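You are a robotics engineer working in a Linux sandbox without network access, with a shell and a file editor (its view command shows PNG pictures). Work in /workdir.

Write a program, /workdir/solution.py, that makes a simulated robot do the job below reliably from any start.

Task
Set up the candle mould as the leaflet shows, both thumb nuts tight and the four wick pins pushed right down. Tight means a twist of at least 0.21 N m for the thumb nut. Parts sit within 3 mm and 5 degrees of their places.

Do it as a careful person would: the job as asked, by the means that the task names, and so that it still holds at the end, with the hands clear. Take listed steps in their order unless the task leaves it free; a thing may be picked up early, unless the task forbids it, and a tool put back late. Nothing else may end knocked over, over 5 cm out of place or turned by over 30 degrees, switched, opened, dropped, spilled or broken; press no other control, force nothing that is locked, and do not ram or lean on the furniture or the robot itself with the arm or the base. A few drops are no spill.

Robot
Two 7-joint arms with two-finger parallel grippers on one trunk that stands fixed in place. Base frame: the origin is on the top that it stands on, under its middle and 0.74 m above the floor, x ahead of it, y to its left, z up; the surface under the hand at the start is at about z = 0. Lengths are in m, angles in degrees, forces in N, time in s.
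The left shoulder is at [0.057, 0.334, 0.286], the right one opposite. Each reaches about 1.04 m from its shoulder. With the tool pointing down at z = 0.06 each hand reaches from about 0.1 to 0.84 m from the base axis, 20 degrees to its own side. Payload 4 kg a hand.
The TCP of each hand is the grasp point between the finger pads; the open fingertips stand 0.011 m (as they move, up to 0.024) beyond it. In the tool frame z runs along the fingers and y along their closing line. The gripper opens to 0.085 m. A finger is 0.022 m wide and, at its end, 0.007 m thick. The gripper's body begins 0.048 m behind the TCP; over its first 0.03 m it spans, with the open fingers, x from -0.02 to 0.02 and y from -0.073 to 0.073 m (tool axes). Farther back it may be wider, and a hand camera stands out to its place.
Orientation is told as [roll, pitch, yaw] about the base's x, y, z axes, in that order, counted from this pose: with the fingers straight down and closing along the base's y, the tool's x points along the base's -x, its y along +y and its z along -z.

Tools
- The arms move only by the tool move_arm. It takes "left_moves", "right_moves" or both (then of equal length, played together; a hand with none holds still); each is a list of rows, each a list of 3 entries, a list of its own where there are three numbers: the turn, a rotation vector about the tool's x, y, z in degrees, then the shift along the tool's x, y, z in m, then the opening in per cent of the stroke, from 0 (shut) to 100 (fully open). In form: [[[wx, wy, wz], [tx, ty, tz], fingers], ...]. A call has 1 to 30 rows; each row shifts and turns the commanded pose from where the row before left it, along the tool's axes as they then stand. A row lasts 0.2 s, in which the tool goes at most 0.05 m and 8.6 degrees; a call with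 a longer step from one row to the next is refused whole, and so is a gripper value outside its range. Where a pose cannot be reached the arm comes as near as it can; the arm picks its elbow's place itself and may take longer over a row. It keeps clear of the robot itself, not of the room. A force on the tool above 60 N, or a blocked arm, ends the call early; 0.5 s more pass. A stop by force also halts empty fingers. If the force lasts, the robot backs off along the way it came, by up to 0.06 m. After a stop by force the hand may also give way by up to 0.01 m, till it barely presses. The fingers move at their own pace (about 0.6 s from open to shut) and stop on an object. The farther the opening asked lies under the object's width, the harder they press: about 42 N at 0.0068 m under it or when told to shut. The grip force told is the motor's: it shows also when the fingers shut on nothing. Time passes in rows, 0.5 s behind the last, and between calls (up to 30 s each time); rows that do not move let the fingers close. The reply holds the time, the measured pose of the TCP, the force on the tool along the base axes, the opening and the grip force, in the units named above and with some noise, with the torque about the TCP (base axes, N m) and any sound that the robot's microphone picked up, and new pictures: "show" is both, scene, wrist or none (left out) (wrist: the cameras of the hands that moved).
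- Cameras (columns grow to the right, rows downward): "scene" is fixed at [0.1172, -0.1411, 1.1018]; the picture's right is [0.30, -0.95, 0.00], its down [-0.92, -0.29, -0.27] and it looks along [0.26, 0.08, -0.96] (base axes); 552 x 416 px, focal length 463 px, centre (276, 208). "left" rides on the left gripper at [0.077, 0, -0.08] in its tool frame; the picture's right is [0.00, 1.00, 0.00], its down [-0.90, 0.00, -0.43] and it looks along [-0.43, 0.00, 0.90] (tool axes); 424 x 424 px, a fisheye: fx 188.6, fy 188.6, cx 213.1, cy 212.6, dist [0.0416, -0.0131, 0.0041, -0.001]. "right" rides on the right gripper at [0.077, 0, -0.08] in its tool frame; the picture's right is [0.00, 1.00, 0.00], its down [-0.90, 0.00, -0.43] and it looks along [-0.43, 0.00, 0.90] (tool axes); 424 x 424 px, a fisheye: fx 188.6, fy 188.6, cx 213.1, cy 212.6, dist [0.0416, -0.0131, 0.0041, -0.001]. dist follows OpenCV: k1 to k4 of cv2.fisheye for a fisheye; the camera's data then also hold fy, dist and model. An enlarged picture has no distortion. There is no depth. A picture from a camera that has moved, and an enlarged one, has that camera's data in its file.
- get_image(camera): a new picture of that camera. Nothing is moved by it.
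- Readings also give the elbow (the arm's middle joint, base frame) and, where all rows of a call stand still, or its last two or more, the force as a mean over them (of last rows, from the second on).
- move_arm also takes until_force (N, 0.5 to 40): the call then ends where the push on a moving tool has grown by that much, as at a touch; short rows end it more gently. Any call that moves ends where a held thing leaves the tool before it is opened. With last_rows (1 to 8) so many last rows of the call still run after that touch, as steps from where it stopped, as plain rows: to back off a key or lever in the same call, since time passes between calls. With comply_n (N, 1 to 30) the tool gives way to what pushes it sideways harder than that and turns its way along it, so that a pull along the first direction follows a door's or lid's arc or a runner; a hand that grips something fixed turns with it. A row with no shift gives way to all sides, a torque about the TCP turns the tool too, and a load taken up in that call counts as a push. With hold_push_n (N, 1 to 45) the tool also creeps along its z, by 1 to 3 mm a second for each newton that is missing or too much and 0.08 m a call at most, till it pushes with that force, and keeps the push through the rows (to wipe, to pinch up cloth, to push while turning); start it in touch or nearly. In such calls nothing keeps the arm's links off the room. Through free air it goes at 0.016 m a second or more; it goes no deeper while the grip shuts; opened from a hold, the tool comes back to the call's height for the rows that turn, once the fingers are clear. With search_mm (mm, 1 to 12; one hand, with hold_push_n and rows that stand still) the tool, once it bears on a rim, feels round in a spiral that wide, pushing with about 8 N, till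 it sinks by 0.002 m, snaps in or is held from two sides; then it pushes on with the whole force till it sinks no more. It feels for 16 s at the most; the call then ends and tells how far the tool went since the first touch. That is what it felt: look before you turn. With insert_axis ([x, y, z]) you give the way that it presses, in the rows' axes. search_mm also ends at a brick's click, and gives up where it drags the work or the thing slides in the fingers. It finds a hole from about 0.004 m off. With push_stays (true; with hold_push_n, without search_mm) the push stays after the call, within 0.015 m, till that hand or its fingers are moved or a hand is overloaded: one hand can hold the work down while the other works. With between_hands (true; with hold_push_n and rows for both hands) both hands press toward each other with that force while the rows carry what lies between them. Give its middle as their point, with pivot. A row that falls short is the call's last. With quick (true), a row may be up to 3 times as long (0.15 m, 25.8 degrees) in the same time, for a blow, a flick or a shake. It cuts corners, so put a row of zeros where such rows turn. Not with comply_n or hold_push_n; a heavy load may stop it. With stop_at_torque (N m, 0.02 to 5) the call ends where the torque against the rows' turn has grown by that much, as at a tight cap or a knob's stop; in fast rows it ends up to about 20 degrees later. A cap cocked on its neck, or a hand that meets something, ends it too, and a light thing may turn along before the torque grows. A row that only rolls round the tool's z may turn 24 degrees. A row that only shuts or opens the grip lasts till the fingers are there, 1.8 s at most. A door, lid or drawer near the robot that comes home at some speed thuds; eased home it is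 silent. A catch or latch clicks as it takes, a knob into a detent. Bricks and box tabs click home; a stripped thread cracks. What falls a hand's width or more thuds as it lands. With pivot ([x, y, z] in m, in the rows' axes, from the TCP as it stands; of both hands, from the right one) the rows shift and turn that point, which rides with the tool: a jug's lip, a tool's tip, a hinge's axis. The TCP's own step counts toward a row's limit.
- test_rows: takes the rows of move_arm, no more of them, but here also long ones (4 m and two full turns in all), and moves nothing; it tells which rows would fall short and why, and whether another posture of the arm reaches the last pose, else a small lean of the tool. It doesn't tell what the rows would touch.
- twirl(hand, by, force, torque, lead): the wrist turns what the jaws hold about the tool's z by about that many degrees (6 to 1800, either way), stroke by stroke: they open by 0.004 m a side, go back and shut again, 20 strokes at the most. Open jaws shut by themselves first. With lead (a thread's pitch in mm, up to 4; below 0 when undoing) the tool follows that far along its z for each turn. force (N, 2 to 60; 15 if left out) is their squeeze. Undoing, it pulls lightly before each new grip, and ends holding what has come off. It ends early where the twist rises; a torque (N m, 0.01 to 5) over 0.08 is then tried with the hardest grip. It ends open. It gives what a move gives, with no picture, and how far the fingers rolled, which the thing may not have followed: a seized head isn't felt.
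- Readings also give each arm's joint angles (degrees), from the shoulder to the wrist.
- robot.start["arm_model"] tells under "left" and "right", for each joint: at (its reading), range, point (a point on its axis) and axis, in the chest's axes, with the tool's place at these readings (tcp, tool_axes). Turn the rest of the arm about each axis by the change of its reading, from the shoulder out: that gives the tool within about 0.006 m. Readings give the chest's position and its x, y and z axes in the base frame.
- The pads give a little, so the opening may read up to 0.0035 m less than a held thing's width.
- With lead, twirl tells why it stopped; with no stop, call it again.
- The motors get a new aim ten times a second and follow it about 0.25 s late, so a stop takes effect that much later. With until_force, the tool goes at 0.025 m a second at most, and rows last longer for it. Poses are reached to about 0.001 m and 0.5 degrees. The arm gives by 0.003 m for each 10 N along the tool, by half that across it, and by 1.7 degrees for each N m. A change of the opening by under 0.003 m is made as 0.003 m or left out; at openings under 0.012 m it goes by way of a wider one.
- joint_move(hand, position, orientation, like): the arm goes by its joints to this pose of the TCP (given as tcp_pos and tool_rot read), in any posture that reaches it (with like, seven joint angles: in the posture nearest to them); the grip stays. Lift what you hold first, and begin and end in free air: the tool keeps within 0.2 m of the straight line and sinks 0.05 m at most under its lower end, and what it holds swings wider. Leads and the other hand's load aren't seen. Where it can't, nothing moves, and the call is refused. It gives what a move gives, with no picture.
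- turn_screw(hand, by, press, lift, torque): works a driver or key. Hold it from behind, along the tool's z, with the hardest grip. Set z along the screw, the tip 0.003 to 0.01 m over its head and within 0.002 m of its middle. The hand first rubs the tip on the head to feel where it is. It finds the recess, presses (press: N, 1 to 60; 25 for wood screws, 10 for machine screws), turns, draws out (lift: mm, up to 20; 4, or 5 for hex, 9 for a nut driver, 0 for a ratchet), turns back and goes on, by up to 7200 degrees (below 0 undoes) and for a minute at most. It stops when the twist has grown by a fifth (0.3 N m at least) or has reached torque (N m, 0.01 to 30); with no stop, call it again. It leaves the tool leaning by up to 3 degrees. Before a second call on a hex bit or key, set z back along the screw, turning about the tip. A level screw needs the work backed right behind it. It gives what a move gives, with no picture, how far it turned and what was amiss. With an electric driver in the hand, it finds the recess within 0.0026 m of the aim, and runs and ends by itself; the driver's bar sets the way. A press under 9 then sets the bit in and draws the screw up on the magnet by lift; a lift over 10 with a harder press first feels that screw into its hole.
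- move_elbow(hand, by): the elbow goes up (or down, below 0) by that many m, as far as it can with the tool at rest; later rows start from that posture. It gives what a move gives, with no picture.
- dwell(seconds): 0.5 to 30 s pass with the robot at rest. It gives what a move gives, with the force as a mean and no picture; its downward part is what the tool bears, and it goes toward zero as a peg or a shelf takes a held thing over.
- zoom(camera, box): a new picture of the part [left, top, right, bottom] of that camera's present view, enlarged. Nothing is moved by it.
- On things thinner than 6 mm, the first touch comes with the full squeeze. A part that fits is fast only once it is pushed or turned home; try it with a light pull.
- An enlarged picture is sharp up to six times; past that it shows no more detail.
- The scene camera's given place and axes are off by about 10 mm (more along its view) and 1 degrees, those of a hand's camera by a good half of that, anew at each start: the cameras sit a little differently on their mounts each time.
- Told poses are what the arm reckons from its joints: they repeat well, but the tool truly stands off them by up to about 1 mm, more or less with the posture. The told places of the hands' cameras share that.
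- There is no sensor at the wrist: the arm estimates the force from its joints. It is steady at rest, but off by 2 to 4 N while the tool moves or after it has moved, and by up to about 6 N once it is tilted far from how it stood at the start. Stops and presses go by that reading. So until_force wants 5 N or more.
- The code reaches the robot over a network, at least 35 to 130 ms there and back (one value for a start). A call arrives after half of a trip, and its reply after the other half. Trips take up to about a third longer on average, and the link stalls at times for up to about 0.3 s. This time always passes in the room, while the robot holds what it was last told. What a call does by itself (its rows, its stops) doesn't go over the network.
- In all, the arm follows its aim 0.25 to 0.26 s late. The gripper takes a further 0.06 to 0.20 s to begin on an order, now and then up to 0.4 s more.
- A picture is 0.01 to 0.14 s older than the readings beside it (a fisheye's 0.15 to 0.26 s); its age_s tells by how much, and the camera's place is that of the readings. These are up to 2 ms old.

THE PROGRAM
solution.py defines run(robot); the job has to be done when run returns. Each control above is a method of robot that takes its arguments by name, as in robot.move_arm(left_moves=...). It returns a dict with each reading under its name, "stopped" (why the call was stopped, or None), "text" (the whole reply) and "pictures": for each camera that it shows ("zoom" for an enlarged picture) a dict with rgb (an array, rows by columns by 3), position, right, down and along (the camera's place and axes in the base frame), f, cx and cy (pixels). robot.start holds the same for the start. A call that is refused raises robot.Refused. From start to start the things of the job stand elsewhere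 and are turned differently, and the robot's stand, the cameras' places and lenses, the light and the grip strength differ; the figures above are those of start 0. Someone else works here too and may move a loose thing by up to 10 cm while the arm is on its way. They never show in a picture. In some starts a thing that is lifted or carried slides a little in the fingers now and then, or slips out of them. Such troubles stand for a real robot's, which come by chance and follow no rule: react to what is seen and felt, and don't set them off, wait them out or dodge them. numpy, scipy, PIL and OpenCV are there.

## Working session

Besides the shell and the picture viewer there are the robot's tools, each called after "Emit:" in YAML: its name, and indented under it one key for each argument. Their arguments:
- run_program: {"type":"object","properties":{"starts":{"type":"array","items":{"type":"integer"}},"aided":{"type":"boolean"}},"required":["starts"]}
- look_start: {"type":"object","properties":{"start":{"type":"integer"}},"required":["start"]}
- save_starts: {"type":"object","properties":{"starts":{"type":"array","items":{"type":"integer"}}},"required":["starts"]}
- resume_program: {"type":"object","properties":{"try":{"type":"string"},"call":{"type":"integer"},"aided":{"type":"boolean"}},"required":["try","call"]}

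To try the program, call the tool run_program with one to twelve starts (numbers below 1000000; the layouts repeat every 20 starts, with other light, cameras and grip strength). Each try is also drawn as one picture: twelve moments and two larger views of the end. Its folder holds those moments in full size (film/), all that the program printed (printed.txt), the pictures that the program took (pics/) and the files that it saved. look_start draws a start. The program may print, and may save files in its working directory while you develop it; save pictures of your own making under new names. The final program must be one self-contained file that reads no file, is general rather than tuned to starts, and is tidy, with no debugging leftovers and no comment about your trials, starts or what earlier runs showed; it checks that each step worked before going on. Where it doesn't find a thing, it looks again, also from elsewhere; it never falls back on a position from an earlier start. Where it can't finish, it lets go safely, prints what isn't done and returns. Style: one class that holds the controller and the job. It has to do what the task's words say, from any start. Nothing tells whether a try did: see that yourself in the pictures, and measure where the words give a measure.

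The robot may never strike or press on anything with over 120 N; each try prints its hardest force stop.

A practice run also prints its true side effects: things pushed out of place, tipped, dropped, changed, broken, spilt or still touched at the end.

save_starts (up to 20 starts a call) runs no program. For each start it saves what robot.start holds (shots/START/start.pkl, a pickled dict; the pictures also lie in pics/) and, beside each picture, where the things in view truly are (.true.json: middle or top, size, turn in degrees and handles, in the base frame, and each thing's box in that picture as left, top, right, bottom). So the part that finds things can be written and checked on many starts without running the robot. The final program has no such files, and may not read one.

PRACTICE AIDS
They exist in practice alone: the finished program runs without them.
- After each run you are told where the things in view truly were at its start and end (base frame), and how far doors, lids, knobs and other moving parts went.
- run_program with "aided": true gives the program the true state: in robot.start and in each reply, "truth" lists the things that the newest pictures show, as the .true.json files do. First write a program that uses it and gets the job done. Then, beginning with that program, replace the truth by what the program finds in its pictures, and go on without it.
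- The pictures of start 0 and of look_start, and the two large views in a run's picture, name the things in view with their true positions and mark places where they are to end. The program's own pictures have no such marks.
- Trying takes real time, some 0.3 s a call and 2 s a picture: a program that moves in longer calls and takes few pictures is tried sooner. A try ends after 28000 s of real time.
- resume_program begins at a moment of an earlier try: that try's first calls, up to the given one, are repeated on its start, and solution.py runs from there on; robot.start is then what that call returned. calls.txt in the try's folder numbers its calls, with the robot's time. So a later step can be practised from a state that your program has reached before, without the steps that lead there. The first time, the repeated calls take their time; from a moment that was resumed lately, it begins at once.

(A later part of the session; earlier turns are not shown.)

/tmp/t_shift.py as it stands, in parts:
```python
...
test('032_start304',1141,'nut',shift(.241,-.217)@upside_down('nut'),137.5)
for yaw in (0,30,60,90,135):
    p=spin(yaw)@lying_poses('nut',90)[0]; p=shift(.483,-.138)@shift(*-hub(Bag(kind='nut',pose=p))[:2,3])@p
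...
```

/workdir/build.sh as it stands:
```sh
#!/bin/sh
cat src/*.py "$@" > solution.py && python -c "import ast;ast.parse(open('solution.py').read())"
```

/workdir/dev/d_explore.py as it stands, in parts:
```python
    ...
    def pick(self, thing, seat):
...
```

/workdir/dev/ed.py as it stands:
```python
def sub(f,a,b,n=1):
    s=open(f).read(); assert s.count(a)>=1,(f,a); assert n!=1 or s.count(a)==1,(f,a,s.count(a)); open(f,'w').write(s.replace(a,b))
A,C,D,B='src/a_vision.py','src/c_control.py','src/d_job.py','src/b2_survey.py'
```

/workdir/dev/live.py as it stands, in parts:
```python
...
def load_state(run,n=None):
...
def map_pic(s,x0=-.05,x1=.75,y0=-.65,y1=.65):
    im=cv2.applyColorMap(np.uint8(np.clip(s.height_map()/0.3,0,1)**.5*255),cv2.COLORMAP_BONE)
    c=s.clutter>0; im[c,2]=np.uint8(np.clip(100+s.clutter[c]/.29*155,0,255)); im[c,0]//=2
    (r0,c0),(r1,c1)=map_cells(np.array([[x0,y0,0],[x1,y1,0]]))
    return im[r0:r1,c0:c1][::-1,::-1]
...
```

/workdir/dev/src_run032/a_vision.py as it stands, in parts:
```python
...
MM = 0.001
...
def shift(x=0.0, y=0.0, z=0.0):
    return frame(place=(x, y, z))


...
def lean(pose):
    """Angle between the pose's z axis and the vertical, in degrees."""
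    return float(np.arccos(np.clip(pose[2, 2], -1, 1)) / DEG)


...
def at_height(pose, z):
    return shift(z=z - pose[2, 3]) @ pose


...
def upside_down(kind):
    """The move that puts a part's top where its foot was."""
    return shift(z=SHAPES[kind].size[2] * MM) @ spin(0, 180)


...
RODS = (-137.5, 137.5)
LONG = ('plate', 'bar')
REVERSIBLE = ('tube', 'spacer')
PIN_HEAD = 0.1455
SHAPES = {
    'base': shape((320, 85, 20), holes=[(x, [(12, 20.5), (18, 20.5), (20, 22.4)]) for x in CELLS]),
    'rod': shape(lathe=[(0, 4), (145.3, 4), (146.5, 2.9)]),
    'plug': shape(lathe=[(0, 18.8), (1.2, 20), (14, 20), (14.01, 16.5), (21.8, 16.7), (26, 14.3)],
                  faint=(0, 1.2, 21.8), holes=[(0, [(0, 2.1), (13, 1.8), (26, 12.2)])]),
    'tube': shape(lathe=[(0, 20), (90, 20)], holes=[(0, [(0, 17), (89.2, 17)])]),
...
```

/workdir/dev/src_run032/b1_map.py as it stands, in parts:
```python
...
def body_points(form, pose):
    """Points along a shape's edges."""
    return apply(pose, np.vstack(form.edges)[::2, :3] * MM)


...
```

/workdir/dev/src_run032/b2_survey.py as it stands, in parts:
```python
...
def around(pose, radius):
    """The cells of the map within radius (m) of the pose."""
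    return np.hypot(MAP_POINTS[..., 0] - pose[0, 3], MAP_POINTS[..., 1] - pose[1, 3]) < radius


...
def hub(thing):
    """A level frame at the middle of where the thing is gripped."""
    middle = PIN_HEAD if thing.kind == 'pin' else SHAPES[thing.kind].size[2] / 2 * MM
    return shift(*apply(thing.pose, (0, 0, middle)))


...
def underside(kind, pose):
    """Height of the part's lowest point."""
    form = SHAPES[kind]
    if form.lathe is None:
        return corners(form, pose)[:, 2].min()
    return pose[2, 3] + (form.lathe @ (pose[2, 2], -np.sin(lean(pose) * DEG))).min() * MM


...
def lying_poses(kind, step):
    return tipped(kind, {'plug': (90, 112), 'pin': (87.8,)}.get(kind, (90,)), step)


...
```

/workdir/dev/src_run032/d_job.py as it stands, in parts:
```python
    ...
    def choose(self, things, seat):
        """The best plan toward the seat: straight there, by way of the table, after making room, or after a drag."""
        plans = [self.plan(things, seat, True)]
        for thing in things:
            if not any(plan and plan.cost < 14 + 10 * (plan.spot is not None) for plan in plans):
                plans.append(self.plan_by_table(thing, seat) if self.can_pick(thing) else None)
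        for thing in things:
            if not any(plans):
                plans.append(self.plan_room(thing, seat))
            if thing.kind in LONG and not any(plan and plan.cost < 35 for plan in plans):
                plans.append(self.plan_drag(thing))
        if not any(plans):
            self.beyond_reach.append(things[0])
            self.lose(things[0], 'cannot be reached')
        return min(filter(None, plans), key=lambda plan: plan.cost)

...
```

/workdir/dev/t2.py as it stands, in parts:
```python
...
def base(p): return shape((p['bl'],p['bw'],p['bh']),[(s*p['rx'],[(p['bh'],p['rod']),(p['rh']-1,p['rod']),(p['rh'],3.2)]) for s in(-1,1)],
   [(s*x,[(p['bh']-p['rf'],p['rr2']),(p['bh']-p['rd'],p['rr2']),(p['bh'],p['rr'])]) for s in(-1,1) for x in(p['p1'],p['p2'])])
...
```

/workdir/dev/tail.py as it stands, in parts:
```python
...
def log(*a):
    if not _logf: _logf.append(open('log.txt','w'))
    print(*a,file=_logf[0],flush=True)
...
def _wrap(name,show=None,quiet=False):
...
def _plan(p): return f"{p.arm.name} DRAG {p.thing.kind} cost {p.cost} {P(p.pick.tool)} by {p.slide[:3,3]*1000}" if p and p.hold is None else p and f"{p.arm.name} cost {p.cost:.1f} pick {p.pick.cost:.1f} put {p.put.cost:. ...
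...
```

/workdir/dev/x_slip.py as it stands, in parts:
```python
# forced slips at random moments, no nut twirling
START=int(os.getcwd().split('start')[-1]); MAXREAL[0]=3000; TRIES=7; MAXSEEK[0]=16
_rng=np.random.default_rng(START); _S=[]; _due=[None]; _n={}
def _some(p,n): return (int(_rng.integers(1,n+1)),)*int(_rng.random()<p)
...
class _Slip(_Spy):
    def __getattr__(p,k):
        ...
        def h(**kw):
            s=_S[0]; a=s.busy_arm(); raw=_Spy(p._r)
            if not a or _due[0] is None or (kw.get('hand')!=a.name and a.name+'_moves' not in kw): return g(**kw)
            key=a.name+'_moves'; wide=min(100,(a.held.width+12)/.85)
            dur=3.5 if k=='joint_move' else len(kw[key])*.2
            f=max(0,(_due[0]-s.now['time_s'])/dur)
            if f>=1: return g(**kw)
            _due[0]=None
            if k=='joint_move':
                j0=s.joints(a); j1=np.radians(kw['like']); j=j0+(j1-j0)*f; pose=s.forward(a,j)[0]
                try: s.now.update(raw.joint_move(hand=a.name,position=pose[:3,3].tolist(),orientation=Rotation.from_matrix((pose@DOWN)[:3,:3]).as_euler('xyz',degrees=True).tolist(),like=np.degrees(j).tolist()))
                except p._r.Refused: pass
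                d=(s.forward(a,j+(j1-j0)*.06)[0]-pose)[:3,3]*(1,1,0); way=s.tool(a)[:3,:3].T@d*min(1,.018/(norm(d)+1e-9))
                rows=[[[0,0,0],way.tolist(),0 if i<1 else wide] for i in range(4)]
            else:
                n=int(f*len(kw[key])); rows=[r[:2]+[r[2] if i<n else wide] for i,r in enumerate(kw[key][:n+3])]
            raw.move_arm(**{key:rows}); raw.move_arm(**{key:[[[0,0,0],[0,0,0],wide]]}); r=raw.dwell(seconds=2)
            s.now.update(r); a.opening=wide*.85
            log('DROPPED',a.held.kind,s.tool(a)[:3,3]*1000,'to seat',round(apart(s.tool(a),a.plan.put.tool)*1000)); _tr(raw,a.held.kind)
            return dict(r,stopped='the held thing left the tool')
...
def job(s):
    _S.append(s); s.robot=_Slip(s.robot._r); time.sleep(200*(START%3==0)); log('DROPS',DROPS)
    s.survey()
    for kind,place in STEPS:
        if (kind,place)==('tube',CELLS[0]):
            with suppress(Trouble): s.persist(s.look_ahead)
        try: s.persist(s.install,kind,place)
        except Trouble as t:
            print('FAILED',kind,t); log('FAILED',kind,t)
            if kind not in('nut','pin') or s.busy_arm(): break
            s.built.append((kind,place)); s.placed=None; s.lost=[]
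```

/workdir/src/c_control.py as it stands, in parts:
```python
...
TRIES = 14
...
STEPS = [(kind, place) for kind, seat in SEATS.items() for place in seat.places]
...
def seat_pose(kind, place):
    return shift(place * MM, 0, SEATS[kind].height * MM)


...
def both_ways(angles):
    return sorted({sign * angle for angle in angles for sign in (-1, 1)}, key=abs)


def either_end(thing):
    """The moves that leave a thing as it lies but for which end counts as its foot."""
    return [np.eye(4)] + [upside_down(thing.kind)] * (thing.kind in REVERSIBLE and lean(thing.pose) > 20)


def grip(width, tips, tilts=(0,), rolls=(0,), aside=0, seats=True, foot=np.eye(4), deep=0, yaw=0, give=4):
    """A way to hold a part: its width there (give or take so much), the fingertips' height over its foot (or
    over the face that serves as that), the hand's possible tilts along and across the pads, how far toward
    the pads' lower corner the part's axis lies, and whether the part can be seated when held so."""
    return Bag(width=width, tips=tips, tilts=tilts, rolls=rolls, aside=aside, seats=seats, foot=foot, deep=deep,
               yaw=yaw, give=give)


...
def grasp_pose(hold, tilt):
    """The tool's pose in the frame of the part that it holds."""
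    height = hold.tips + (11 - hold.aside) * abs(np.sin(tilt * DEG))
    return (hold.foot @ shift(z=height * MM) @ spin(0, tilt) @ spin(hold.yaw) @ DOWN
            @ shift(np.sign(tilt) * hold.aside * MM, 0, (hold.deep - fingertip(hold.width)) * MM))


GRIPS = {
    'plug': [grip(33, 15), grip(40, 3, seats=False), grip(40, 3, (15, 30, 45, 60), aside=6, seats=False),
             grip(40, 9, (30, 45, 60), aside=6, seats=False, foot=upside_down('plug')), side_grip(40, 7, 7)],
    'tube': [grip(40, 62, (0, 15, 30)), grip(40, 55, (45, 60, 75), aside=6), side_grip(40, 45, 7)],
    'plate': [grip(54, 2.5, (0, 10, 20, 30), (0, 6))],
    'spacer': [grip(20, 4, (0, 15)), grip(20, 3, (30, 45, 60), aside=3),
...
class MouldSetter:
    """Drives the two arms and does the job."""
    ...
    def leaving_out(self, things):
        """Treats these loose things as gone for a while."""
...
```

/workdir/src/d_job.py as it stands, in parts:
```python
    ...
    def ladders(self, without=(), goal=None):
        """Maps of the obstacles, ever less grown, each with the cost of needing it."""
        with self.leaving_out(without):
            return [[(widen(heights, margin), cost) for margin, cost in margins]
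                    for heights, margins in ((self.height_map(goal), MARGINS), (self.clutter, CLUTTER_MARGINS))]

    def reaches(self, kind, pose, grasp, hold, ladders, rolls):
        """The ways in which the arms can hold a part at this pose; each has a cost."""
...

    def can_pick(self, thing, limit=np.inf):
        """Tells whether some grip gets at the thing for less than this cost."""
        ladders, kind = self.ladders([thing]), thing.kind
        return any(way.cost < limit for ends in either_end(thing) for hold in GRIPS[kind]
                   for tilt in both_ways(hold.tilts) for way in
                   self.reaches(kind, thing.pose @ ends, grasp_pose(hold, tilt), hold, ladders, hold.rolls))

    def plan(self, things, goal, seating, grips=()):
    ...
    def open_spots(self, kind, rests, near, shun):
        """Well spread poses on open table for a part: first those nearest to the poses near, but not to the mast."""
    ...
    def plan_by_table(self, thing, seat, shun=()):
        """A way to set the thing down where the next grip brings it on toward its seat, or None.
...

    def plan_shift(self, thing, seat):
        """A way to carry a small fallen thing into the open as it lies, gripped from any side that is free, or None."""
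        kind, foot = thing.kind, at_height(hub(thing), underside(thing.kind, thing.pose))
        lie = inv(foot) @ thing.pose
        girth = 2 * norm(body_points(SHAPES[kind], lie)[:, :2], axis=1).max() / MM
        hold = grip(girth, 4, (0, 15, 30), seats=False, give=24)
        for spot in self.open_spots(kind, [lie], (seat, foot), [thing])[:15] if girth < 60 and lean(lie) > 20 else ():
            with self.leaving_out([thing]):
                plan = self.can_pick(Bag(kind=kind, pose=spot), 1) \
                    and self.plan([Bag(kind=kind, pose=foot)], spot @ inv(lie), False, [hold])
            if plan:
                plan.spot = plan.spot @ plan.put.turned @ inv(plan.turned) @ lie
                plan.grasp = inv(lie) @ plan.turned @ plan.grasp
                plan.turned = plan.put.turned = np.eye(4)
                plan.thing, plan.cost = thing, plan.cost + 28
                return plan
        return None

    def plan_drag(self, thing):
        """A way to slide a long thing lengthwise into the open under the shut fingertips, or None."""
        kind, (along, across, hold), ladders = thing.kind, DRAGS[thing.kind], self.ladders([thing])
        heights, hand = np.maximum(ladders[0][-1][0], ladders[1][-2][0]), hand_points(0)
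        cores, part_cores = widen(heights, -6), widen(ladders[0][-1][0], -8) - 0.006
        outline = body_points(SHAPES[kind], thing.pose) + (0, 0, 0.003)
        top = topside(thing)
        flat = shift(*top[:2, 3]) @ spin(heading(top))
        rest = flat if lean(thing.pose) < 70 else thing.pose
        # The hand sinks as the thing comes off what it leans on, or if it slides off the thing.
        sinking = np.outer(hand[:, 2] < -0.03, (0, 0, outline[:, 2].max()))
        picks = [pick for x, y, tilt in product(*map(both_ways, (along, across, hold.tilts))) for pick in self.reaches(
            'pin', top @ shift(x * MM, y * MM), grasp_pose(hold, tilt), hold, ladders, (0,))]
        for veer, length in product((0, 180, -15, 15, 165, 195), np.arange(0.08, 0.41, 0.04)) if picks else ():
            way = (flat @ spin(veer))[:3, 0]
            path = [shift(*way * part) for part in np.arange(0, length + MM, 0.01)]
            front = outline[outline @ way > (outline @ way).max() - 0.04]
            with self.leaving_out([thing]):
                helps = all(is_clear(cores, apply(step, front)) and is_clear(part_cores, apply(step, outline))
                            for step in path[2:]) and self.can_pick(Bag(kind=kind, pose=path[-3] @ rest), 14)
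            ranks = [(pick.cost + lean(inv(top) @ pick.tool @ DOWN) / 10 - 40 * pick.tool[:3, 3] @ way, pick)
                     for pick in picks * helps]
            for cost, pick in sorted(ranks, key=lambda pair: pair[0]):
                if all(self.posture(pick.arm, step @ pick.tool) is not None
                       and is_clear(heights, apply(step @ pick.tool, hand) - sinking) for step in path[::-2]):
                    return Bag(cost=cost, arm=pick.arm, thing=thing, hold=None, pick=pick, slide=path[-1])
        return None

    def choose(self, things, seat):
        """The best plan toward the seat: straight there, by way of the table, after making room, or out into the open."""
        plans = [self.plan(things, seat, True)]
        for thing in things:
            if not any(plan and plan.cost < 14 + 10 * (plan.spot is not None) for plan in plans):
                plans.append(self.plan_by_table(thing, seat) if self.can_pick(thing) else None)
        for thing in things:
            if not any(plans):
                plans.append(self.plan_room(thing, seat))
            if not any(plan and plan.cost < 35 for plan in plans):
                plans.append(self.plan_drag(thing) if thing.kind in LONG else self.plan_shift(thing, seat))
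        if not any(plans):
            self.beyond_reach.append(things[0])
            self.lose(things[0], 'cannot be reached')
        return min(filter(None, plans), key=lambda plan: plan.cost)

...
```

```bash
cd /workdir && nproc && cat > /tmp/t_shift2.py <<'E'
exec(open('/workdir/dev/live.py').read())
def show(p): return p and f"{p.arm.name} cost {p.cost:.1f} pick {p.pick.cost:.1f} put {p.put.cost:.1f} w{p.hold.width:.0f} tilt {p.tilt} spot {p.spot[:2,3]*1000} lean {lean(p.spot):.0f}"
def test(run,n,kind,pose,place):
    s=load_state(run,n); s.lost=[]
    for a in s.arms: a.held=None
    s.loose=[t for t in s.loose if t.kind!=kind]
    th=Bag(kind=kind,pose=pose,askew=False); s.clutter[around(hub(th),0.025)]=0
    seat=s.base@seat_pose(kind,place); lie=inv(at_height(hub(th),0))@pose
    spots=s.open_spots(kind,[lie],(seat,pose),[th]); print(run,len(spots),'lying',len(s.open_spots(kind,[p for p in lying_poses(kind,90) if lean(p)<100],(seat,pose),[])))
    m=map_pic(s); cv2.imwrite(f'/tmp/m_{run}.png',m)
    for spot in spots[:10]:
        t=time.process_time(); o=Bag(kind=kind,pose=spot)
        ways=[(tilt,w.arm.name[0],round(w.cost)) for hold in GRIPS[kind] for tilt in both_ways(hold.tilts) for w in s.reaches(kind,spot,grasp_pose(hold,tilt),hold,s.ladders(),(0,)) if w.cost<3]
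        from collections import Counter
        print(spot[:2,3]*1000,dict(Counter(w[:2] for w in ways)),show(s.plan_by_table(o,seat)),round(time.process_time()-t),flush=True)
if sys.argv[1]=='a': test('032_start310',575,'nut',shift(.439,.106)@upside_down('nut'),-137.5)
else: test('032_start304',1141,'nut',shift(.241,-.217)@upside_down('nut'),137.5)
E
(timeout 400 python /tmp/t_shift2.py a > /tmp/a.txt &  timeout 400 python /tmp/t_shift2.py b > /tmp/b.txt; wait); cat /tmp/a.txt /tmp/b.txt | cut -c1-260; python -c "
import cv2,numpy as np
cv2.imwrite('v/a.png',np.vstack([cv2.imread('/tmp/m_032_start310.png'),cv2.imread('/tmp/m_032_start304.png')]))"
```

```text
2
032_start310 35 lying 70
[ 346.2 -205. ] {(-30, 'l'): 8, (-30, 'r'): 2, (30, 'l'): 8, (45, 'l'): 3, (-45, 'l'): 3, (-45, 'r'): 2, (60, 'l'): 2} left cost 47.3 pick 2.0 put 12.0 w30 tilt 60 spot [441.5 231.9] lean 90 40
[ 229.1 -120.9] {(-30, 'l'): 17, (-30, 'r'): 12, (30, 'l'): 12, (30, 'r'): 4, (-45, 'r'): 8} right cost 40.5 pick 0.0 put 5.0 w30 tilt -45 spot [403.  273.3] lean 90 54
[ 266.3 -202.2] {(-30, 'l'): 8, (-30, 'r'): 12, (30, 'l'): 11, (45, 'l'): 2, (-45, 'l'): 2, (-45, 'r'): 9} left cost 40.2 pick 2.0 put 0.0 w30 tilt 45 spot [323.  276.1] lean 90 48
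[442.9 271.9] {(-30, 'r'): 7, (-30, 'l'): 17, (30, 'l'): 16, (30, 'r'): 9, (45, 'r'): 4, (45, 'l'): 8, (-45, 'r'): 4, (-45, 'l'): 14, (60, 'l'): 5} left cost 31.7 pick 2.0 put 0.0 w30 tilt 60 spot [442.9 271.9] lean 90 6
[363.  274.7] {(-30, 'r'): 4, (-30, 'l'): 13, (30, 'r'): 4, (30, 'l'): 7, (45, 'l'): 4, (-45, 'l'): 11} left cost 35.2 pick 0.0 put 2.0 w30 tilt -30 spot [442.9 271.9] lean 90 11
[ 343.4 -285. ] {(-30, 'l'): 8, (-30, 'r'): 1, (30, 'l'): 12, (30, 'r'): 1, (45, 'l'): 2, (-45, 'l'): 2, (-45, 'r'): 2, (60, 'l'): 1} left cost 47.2 pick 2.0 put 12.0 w30 tilt 60 spot [441.5 231.9] lean 90 43
[ 186.3 -199.5] {(-30, 'l'): 15, (-30, 'r'): 17, (30, 'l'): 15, (45, 'l'): 5, (-45, 'r'): 13, (-45, 'l'): 5} None 54
[241.7 238.9] {(-30, 'l'): 7, (-30, 'r'): 6, (30, 'r'): 6, (45, 'r'): 1, (-45, 'l'): 11, (-45, 'r'): 1} right cost 41.3 pick 0.0 put 5.0 w30 tilt -45 spot [403.  273.3] lean 90 18
[ 263.5 -282.2] {(-30, 'l'): 14, (-30, 'r'): 18, (30, 'l'): 15, (45, 'l'): 3, (-45, 'l'): 3, (-45, 'r'): 4} left cost 38.1 pick 0.0 put 0.0 w30 tilt 45 spot [323.  276.1] lean 90 49
[160.3 201.7] {(-30, 'r'): 9, (-30, 'l'): 11, (30, 'r'): 13, (45, 'r'): 3, (-45, 'l'): 8, (-45, 'r'): 2} right cost 40.8 pick 0.0 put 5.0 w30 tilt -45 spot [403.  273.3] lean 90 27
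032_start304 15 lying 70
[293.3 259.9] {(-30, 'l'): 10, (-30, 'r'): 2, (30, 'r'): 2, (45, 'r'): 1, (-45, 'l'): 9} left cost 39.2 pick 0.0 put 2.0 w30 tilt -45 spot [453.3 259.7] lean 90 19
[413.2 219.8] {(-30, 'r'): 4, (-30, 'l'): 14, (30, 'r'): 6, (30, 'l'): 7, (45, 'r'): 2, (45, 'l'): 4, (-45, 'r'): 2, (-45, 'l'): 7, (60, 'l'): 2} right cost 35.8 pick 0.0 put 0.0 w30 tilt -45 spot [413.3 299.8] lean 90 13
[213.3 259.9] {(-30, 'l'): 5, (-30, 'r'): 3, (30, 'r'): 4, (-45, 'l'): 3} left cost 39.2 pick 0.0 put 2.0 w30 tilt -45 spot [453.3 259.7] lean 90 27
[373.3 299.8] {(-30, 'r'): 9, (-30, 'l'): 20, (30, 'r'): 16, (30, 'l'): 13, (45, 'l'): 7, (45, 'r'): 5, (-45, 'l'): 8, (-45, 'r'): 4, (60, 'r'): 2, (60, 'l'): 1} left cost 36.9 pick 2.0 put 0.0 w30 tilt 60 spot [373.3 299.8] lean 90 6
[ 252.7 -380.1] {(-30, 'l'): 2, (30, 'l'): 4, (45, 'l'): 1, (-45, 'l'): 1} left cost 35.9 pick 0.0 put 0.0 w30 tilt 45 spot [453.3 259.7] lean 90 33
[ 172.7 -380. ] {(-30, 'l'): 4, (30, 'l'): 4, (45, 'l'): 3, (-45, 'l'): 3, (-45, 'r'): 3} left cost 35.9 pick 0.0 put 0.0 w30 tilt 45 spot [453.3 259.7] lean 90 30
[ 452.7 -340.3] {} None 54
[453.3 299.7] {(-30, 'r'): 9, (-30, 'l'): 15, (30, 'l'): 16, (30, 'r'): 13, (45, 'l'): 5, (45, 'r'): 6, (-45, 'r'): 5, (-45, 'l'): 9, (60, 'r'): 2, (60, 'l'): 1} left cost 34.1 pick 2.0 put 0.0 w30 tilt 45 spot [453.3 299.7] lean 90 9
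[173.3 340. ] {(45, 'r'): 1, (-45, 'l'): 1} right cost 36.5 pick 0.0 put 0.0 w30 tilt 45 spot [413.3 299.8] lean 90 23
[333.4 379.8] {(-30, 'l'): 21, (-30, 'r'): 4, (30, 'l'): 7, (30, 'r'): 5, (45, 'r'): 5, (-45, 'l'): 15, (-45, 'r'): 5, (60, 'r'): 2} right cost 36.2 pick 0.0 put 0.0 w30 tilt -45 spot [413.3 299.8] lean 90 16
```

View /workdir/v/a.png

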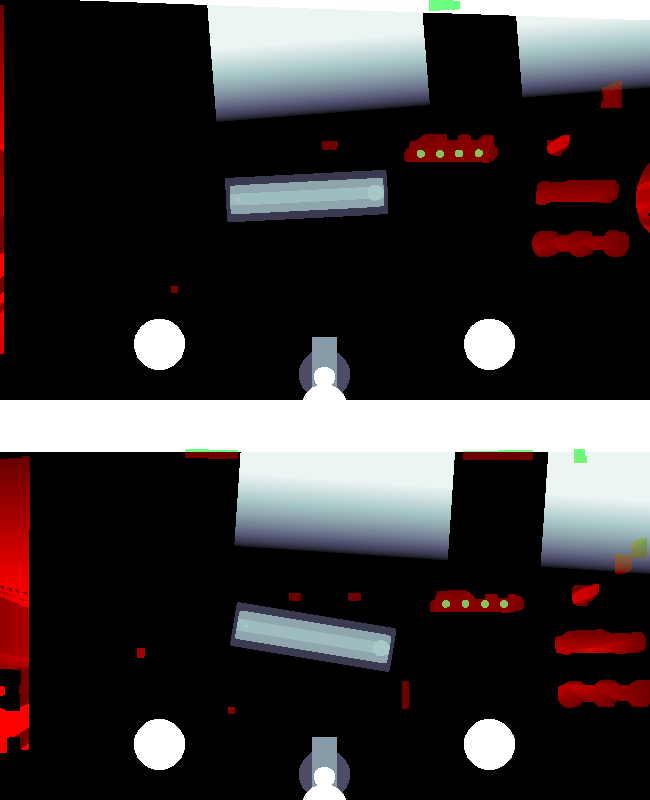

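```bash
cd /workdir && python - <<'E'
exec(open('dev/ed.py').read())
s=open(D).read(); i=s.index('    def plan_shift('); j=s.index('    def plan_drag(')
s=s[:i]+'''    def plan_shift(self, thing, seat):
        """A way to carry a small fallen thing into the open as it lies, gripped from any side that is free, or None."""
        def room(spot):
            return sum(way.cost < 3 for way in self.picks(Bag(kind=kind, pose=spot)))

        kind, foot = thing.kind, at_height(hub(thing), underside(thing.kind, thing.pose))
        lie = inv(foot) @ thing.pose
        girth = 2 * norm(body_points(SHAPES[kind], lie)[:, :2], axis=1).max() / MM
        hold = grip(girth, 4, (0, 15, 30), seats=False, give=24)
        with self.leaving_out([thing]):
            for spot in sorted(self.open_spots(kind, [lie], (seat, foot), [thing])[:40], key=room)[:-9:-1]:
                plan = self.plan([Bag(kind=kind, pose=foot)], spot @ inv(lie), False, [hold])
                if plan:
                    plan.spot = plan.spot @ plan.put.turned @ inv(plan.turned) @ lie
                    plan.thing, plan.grasp = thing, inv(lie) @ plan.turned @ plan.grasp
                    plan.turned = plan.put.turned = np.eye(4)
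                    onward = self.plan_by_table(Bag(kind=kind, pose=plan.spot), seat)
                    if onward:
                        plan.cost += onward.cost
                        return plan
        return None

'''+s[j:]
open(D,'w').write(s)
sub(D,'''            if not any(plan and plan.cost < 35 for plan in plans):
                plans.append(self.plan_drag(thing) if thing.kind in LONG else self.plan_shift(thing, seat))''',
'''            if thing.kind in LONG and not any(plan and plan.cost < 35 for plan in plans):
                plans.append(self.plan_drag(thing))
            if thing.kind in SMALL and lean(thing.pose) > 20 and not any(plan and plan.pick.cost < 5 for plan in plans):
                plans.append(self.plan_shift(thing, seat))''')
sub(D,'''    def can_pick(self, thing, limit=np.inf):
        """Tells whether some grip gets at the thing for less than this cost."""
        ladders, kind = self.ladders([thing]), thing.kind
        return any(way.cost < limit for ends in either_end(thing) for hold in GRIPS[kind]
                   for tilt in both_ways(hold.tilts) for way in
                   self.reaches(kind, thing.pose @ ends, grasp_pose(hold, tilt), hold, ladders, hold.rolls))
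''','''    def picks(self, thing):
        """Yields every way to get at the thing."""
        ladders, kind = self.ladders([thing]), thing.kind
        for ends, hold in product(either_end(thing), GRIPS[kind]):
            for tilt in both_ways(hold.tilts):
                yield from self.reaches(kind, thing.pose @ ends, grasp_pose(hold, tilt), hold, ladders, hold.rolls)

    def can_pick(self, thing, limit=np.inf):
        """Tells whether some grip gets at the thing for less than this cost."""
        return any(way.cost < limit for way in self.picks(thing))
''')
sub(A,"LONG = ('plate', 'bar')\n","LONG = ('plate', 'bar')\nSMALL = ('plug', 'spacer', 'nut')\n")
E
sed -i 's/for yaw in (0,30,60,90,135)/for yaw in (30,135)/' /tmp/t_shift.py; timeout 550 python /tmp/t_shift.py
```

```text
032_start310 can_pick True base [356.8  35.2  -0. ][-0.  -0.  92.9] leaflet [524.5   2.8  -0. ][0.  0.  4.6]
  shift left cost 38.0 pick 1.0 put 0.0 w30 tilt -15 tool [443.7 102.1  29.8][ 18.3  -6.7 139. ] spot [405.7 353.2  16. ][  73.2 -164.4   -0. ] lean 179.99970436985626 17
  check 0.0 1.1102230246251565e-16
  onward right cost 38.6 pick 0.0 put 0.0 w30 tilt 60 tool [411.2 336.5  23.4][ 37.5  51.6 -65. ] spot [403.  273.3  15. ][ 1.6 90.  -1.6] lean 90.0002443475738 7
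032_start304 can_pick True base [275.   22.4   0.2][-0.  -0.  80.5] leaflet [445.2 -33.1   0. ][-0.   0.  -3.9]
  shift left cost 35.6 pick 0.0 put 0.0 w30 tilt 0 tool [ 241.  -217.    27.7][ 0.  0. 40.] spot [413.4 379.8  16. ][173.8 -46.7  -0. ] lean 179.9997713336591 11
  check 0.0 1.1102230246251565e-16
  onward left cost 37.8 pick 2.0 put 0.0 w30 tilt 60 tool [416.4 362.5  23.4][ 41.6  49.6 -72.1] spot [373.3 299.8  15. ][-127.3    0.1  127.3] lean 89.99977200022404 4
032_start303 can_pick False base [395.7 -78.5  -0.3][ 0.  -0.  92.1] leaflet [ 527.4 -119.6   -0. ][-0.   0.   0.2]
  shift right cost 30.0 pick 5.0 put 0.0 w34 tilt 15 tool [ 487.6 -141.9   29.4][  5.2  14.4 -39.8] spot [441.  256.8  15. ][ 40.4  83.3 -40.4] lean 89.9999901335176 15
  check 1.1102230246251565e-16 2.220446049250313e-16
  onward right cost 20.3 pick 0.0 put 0.0 w30 tilt 60 tool [453.1 236.5  32.3][ 28.3 -27.3 126.9] spot [403.5 171.8   0. ][-0.   0.  -1.8] lean 0.0002210152675677151 4
032_start303 can_pick True base [395.7 -78.5  -0.3][ 0.  -0.  92.1] leaflet [ 527.4 -119.6   -0. ][-0.   0.   0.2]
  shift right cost 30.5 pick 5.0 put 0.0 w34 tilt 15 tool [ 487.6 -141.9   29.4][  5.2  14.4 -39.8] spot [237.5  89.7  15. ][-49.2  79.9  49.2] lean 90.00020428050767 15
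  check 1.1102230246251565e-16 2.220446049250313e-16
  onward right cost 20.5 pick 0.0 put 0.0 w30 tilt 60 tool [245.3 111.9  32.3][ -24.5  -28.8 -115.9] spot [403.5 171.8   0. ][-0.   0.  -1.8] lean 0.0002210152675677151 4
```

```bash
cd /workdir && python - <<'E'
s=open('dev/x_slip.py').read()
import re
s=re.sub(r"DROPS=\{.*\n","DROPS={'plug':(1,int(_rng.integers(3,6))),'tube':(),'plate':(),'spacer':_some(.7,2),'bar':(),'nut':(1,int(_rng.integers(2,6))),'pin':()}\n",s)
s=s.replace("MAXREAL[0]=3000; TRIES=7","MAXREAL[0]=2700; TRIES=9")
s=s.replace("    for kind,place in STEPS:\n","    for kind,place in STEPS[:-4]:\n")
s=s.replace("log('DROPPED',","_force[0]=True; log('DROPPED',")
s+='''
_force=[False]; _ch=MouldSetter.choose
_wrap('plan_shift',lambda s,r,*a:_plan(r))
def _choose(s,things,seat):
    fallen=[t for t in things if t.kind in SMALL and lean(t.pose)>20]
    if fallen and _force[0]:
        _force[0]=False; p=s.plan_shift(fallen[0],seat)
        if p: return p
    return _ch(s,things,seat)
MouldSetter.choose=_choose
'''
open('dev/x_shift.py','w').write(s)
E
sed -n 150,200p dev/tail.py; sh build.sh && (time python dev/mock.py 019_start132 1 0.1 2>&1 | tail -4 | cut -c1-200); sh build.sh dev/tail.py dev/x_shift.py; rm -rf dev/src_run033; cp -r src dev/src_run033
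```

```text
    s.__init__(R); s.robot=_Spy(robot); d.pop('now'); s.now.update(robot.start)
    for a,x in zip(s.arms,d.pop('arms')): a.mount,a.parked,a.opening,a.held=x
    s.__dict__.update(d); s.clutter=s.clutter.astype(np.float32); _count[0]=int(f[-8:-4]); pickle.dump(st,open('start.pkl','wb')); return s
def job(s): s.work()
def run(robot):
    pickle.dump({k:v for k,v in robot.start.items()},open('start.pkl','wb'))
    s=MouldSetter(_Spy(robot))
    try: job(s)
    except BaseException: log(traceback.format_exc()); print(traceback.format_exc()[-400:])
    import resource
    print('built',len(s.built),'MB',resource.getrusage(resource.RUSAGE_SELF).ru_maxrss//1024); _state(s)
 Tl15/15nut[ 309.5 -305. ]   l4  
!! ('nut', 137.5) the nut does not get tight
 r1   r0   r0   r1  
built 18 {'locate': 50, 'look_in_hand': 80, '<genexpr>': 68, 'inspect': 32, 'identify': 1}
real	0m21.806s
user	0m20.108s
sys	0m1.860s
```

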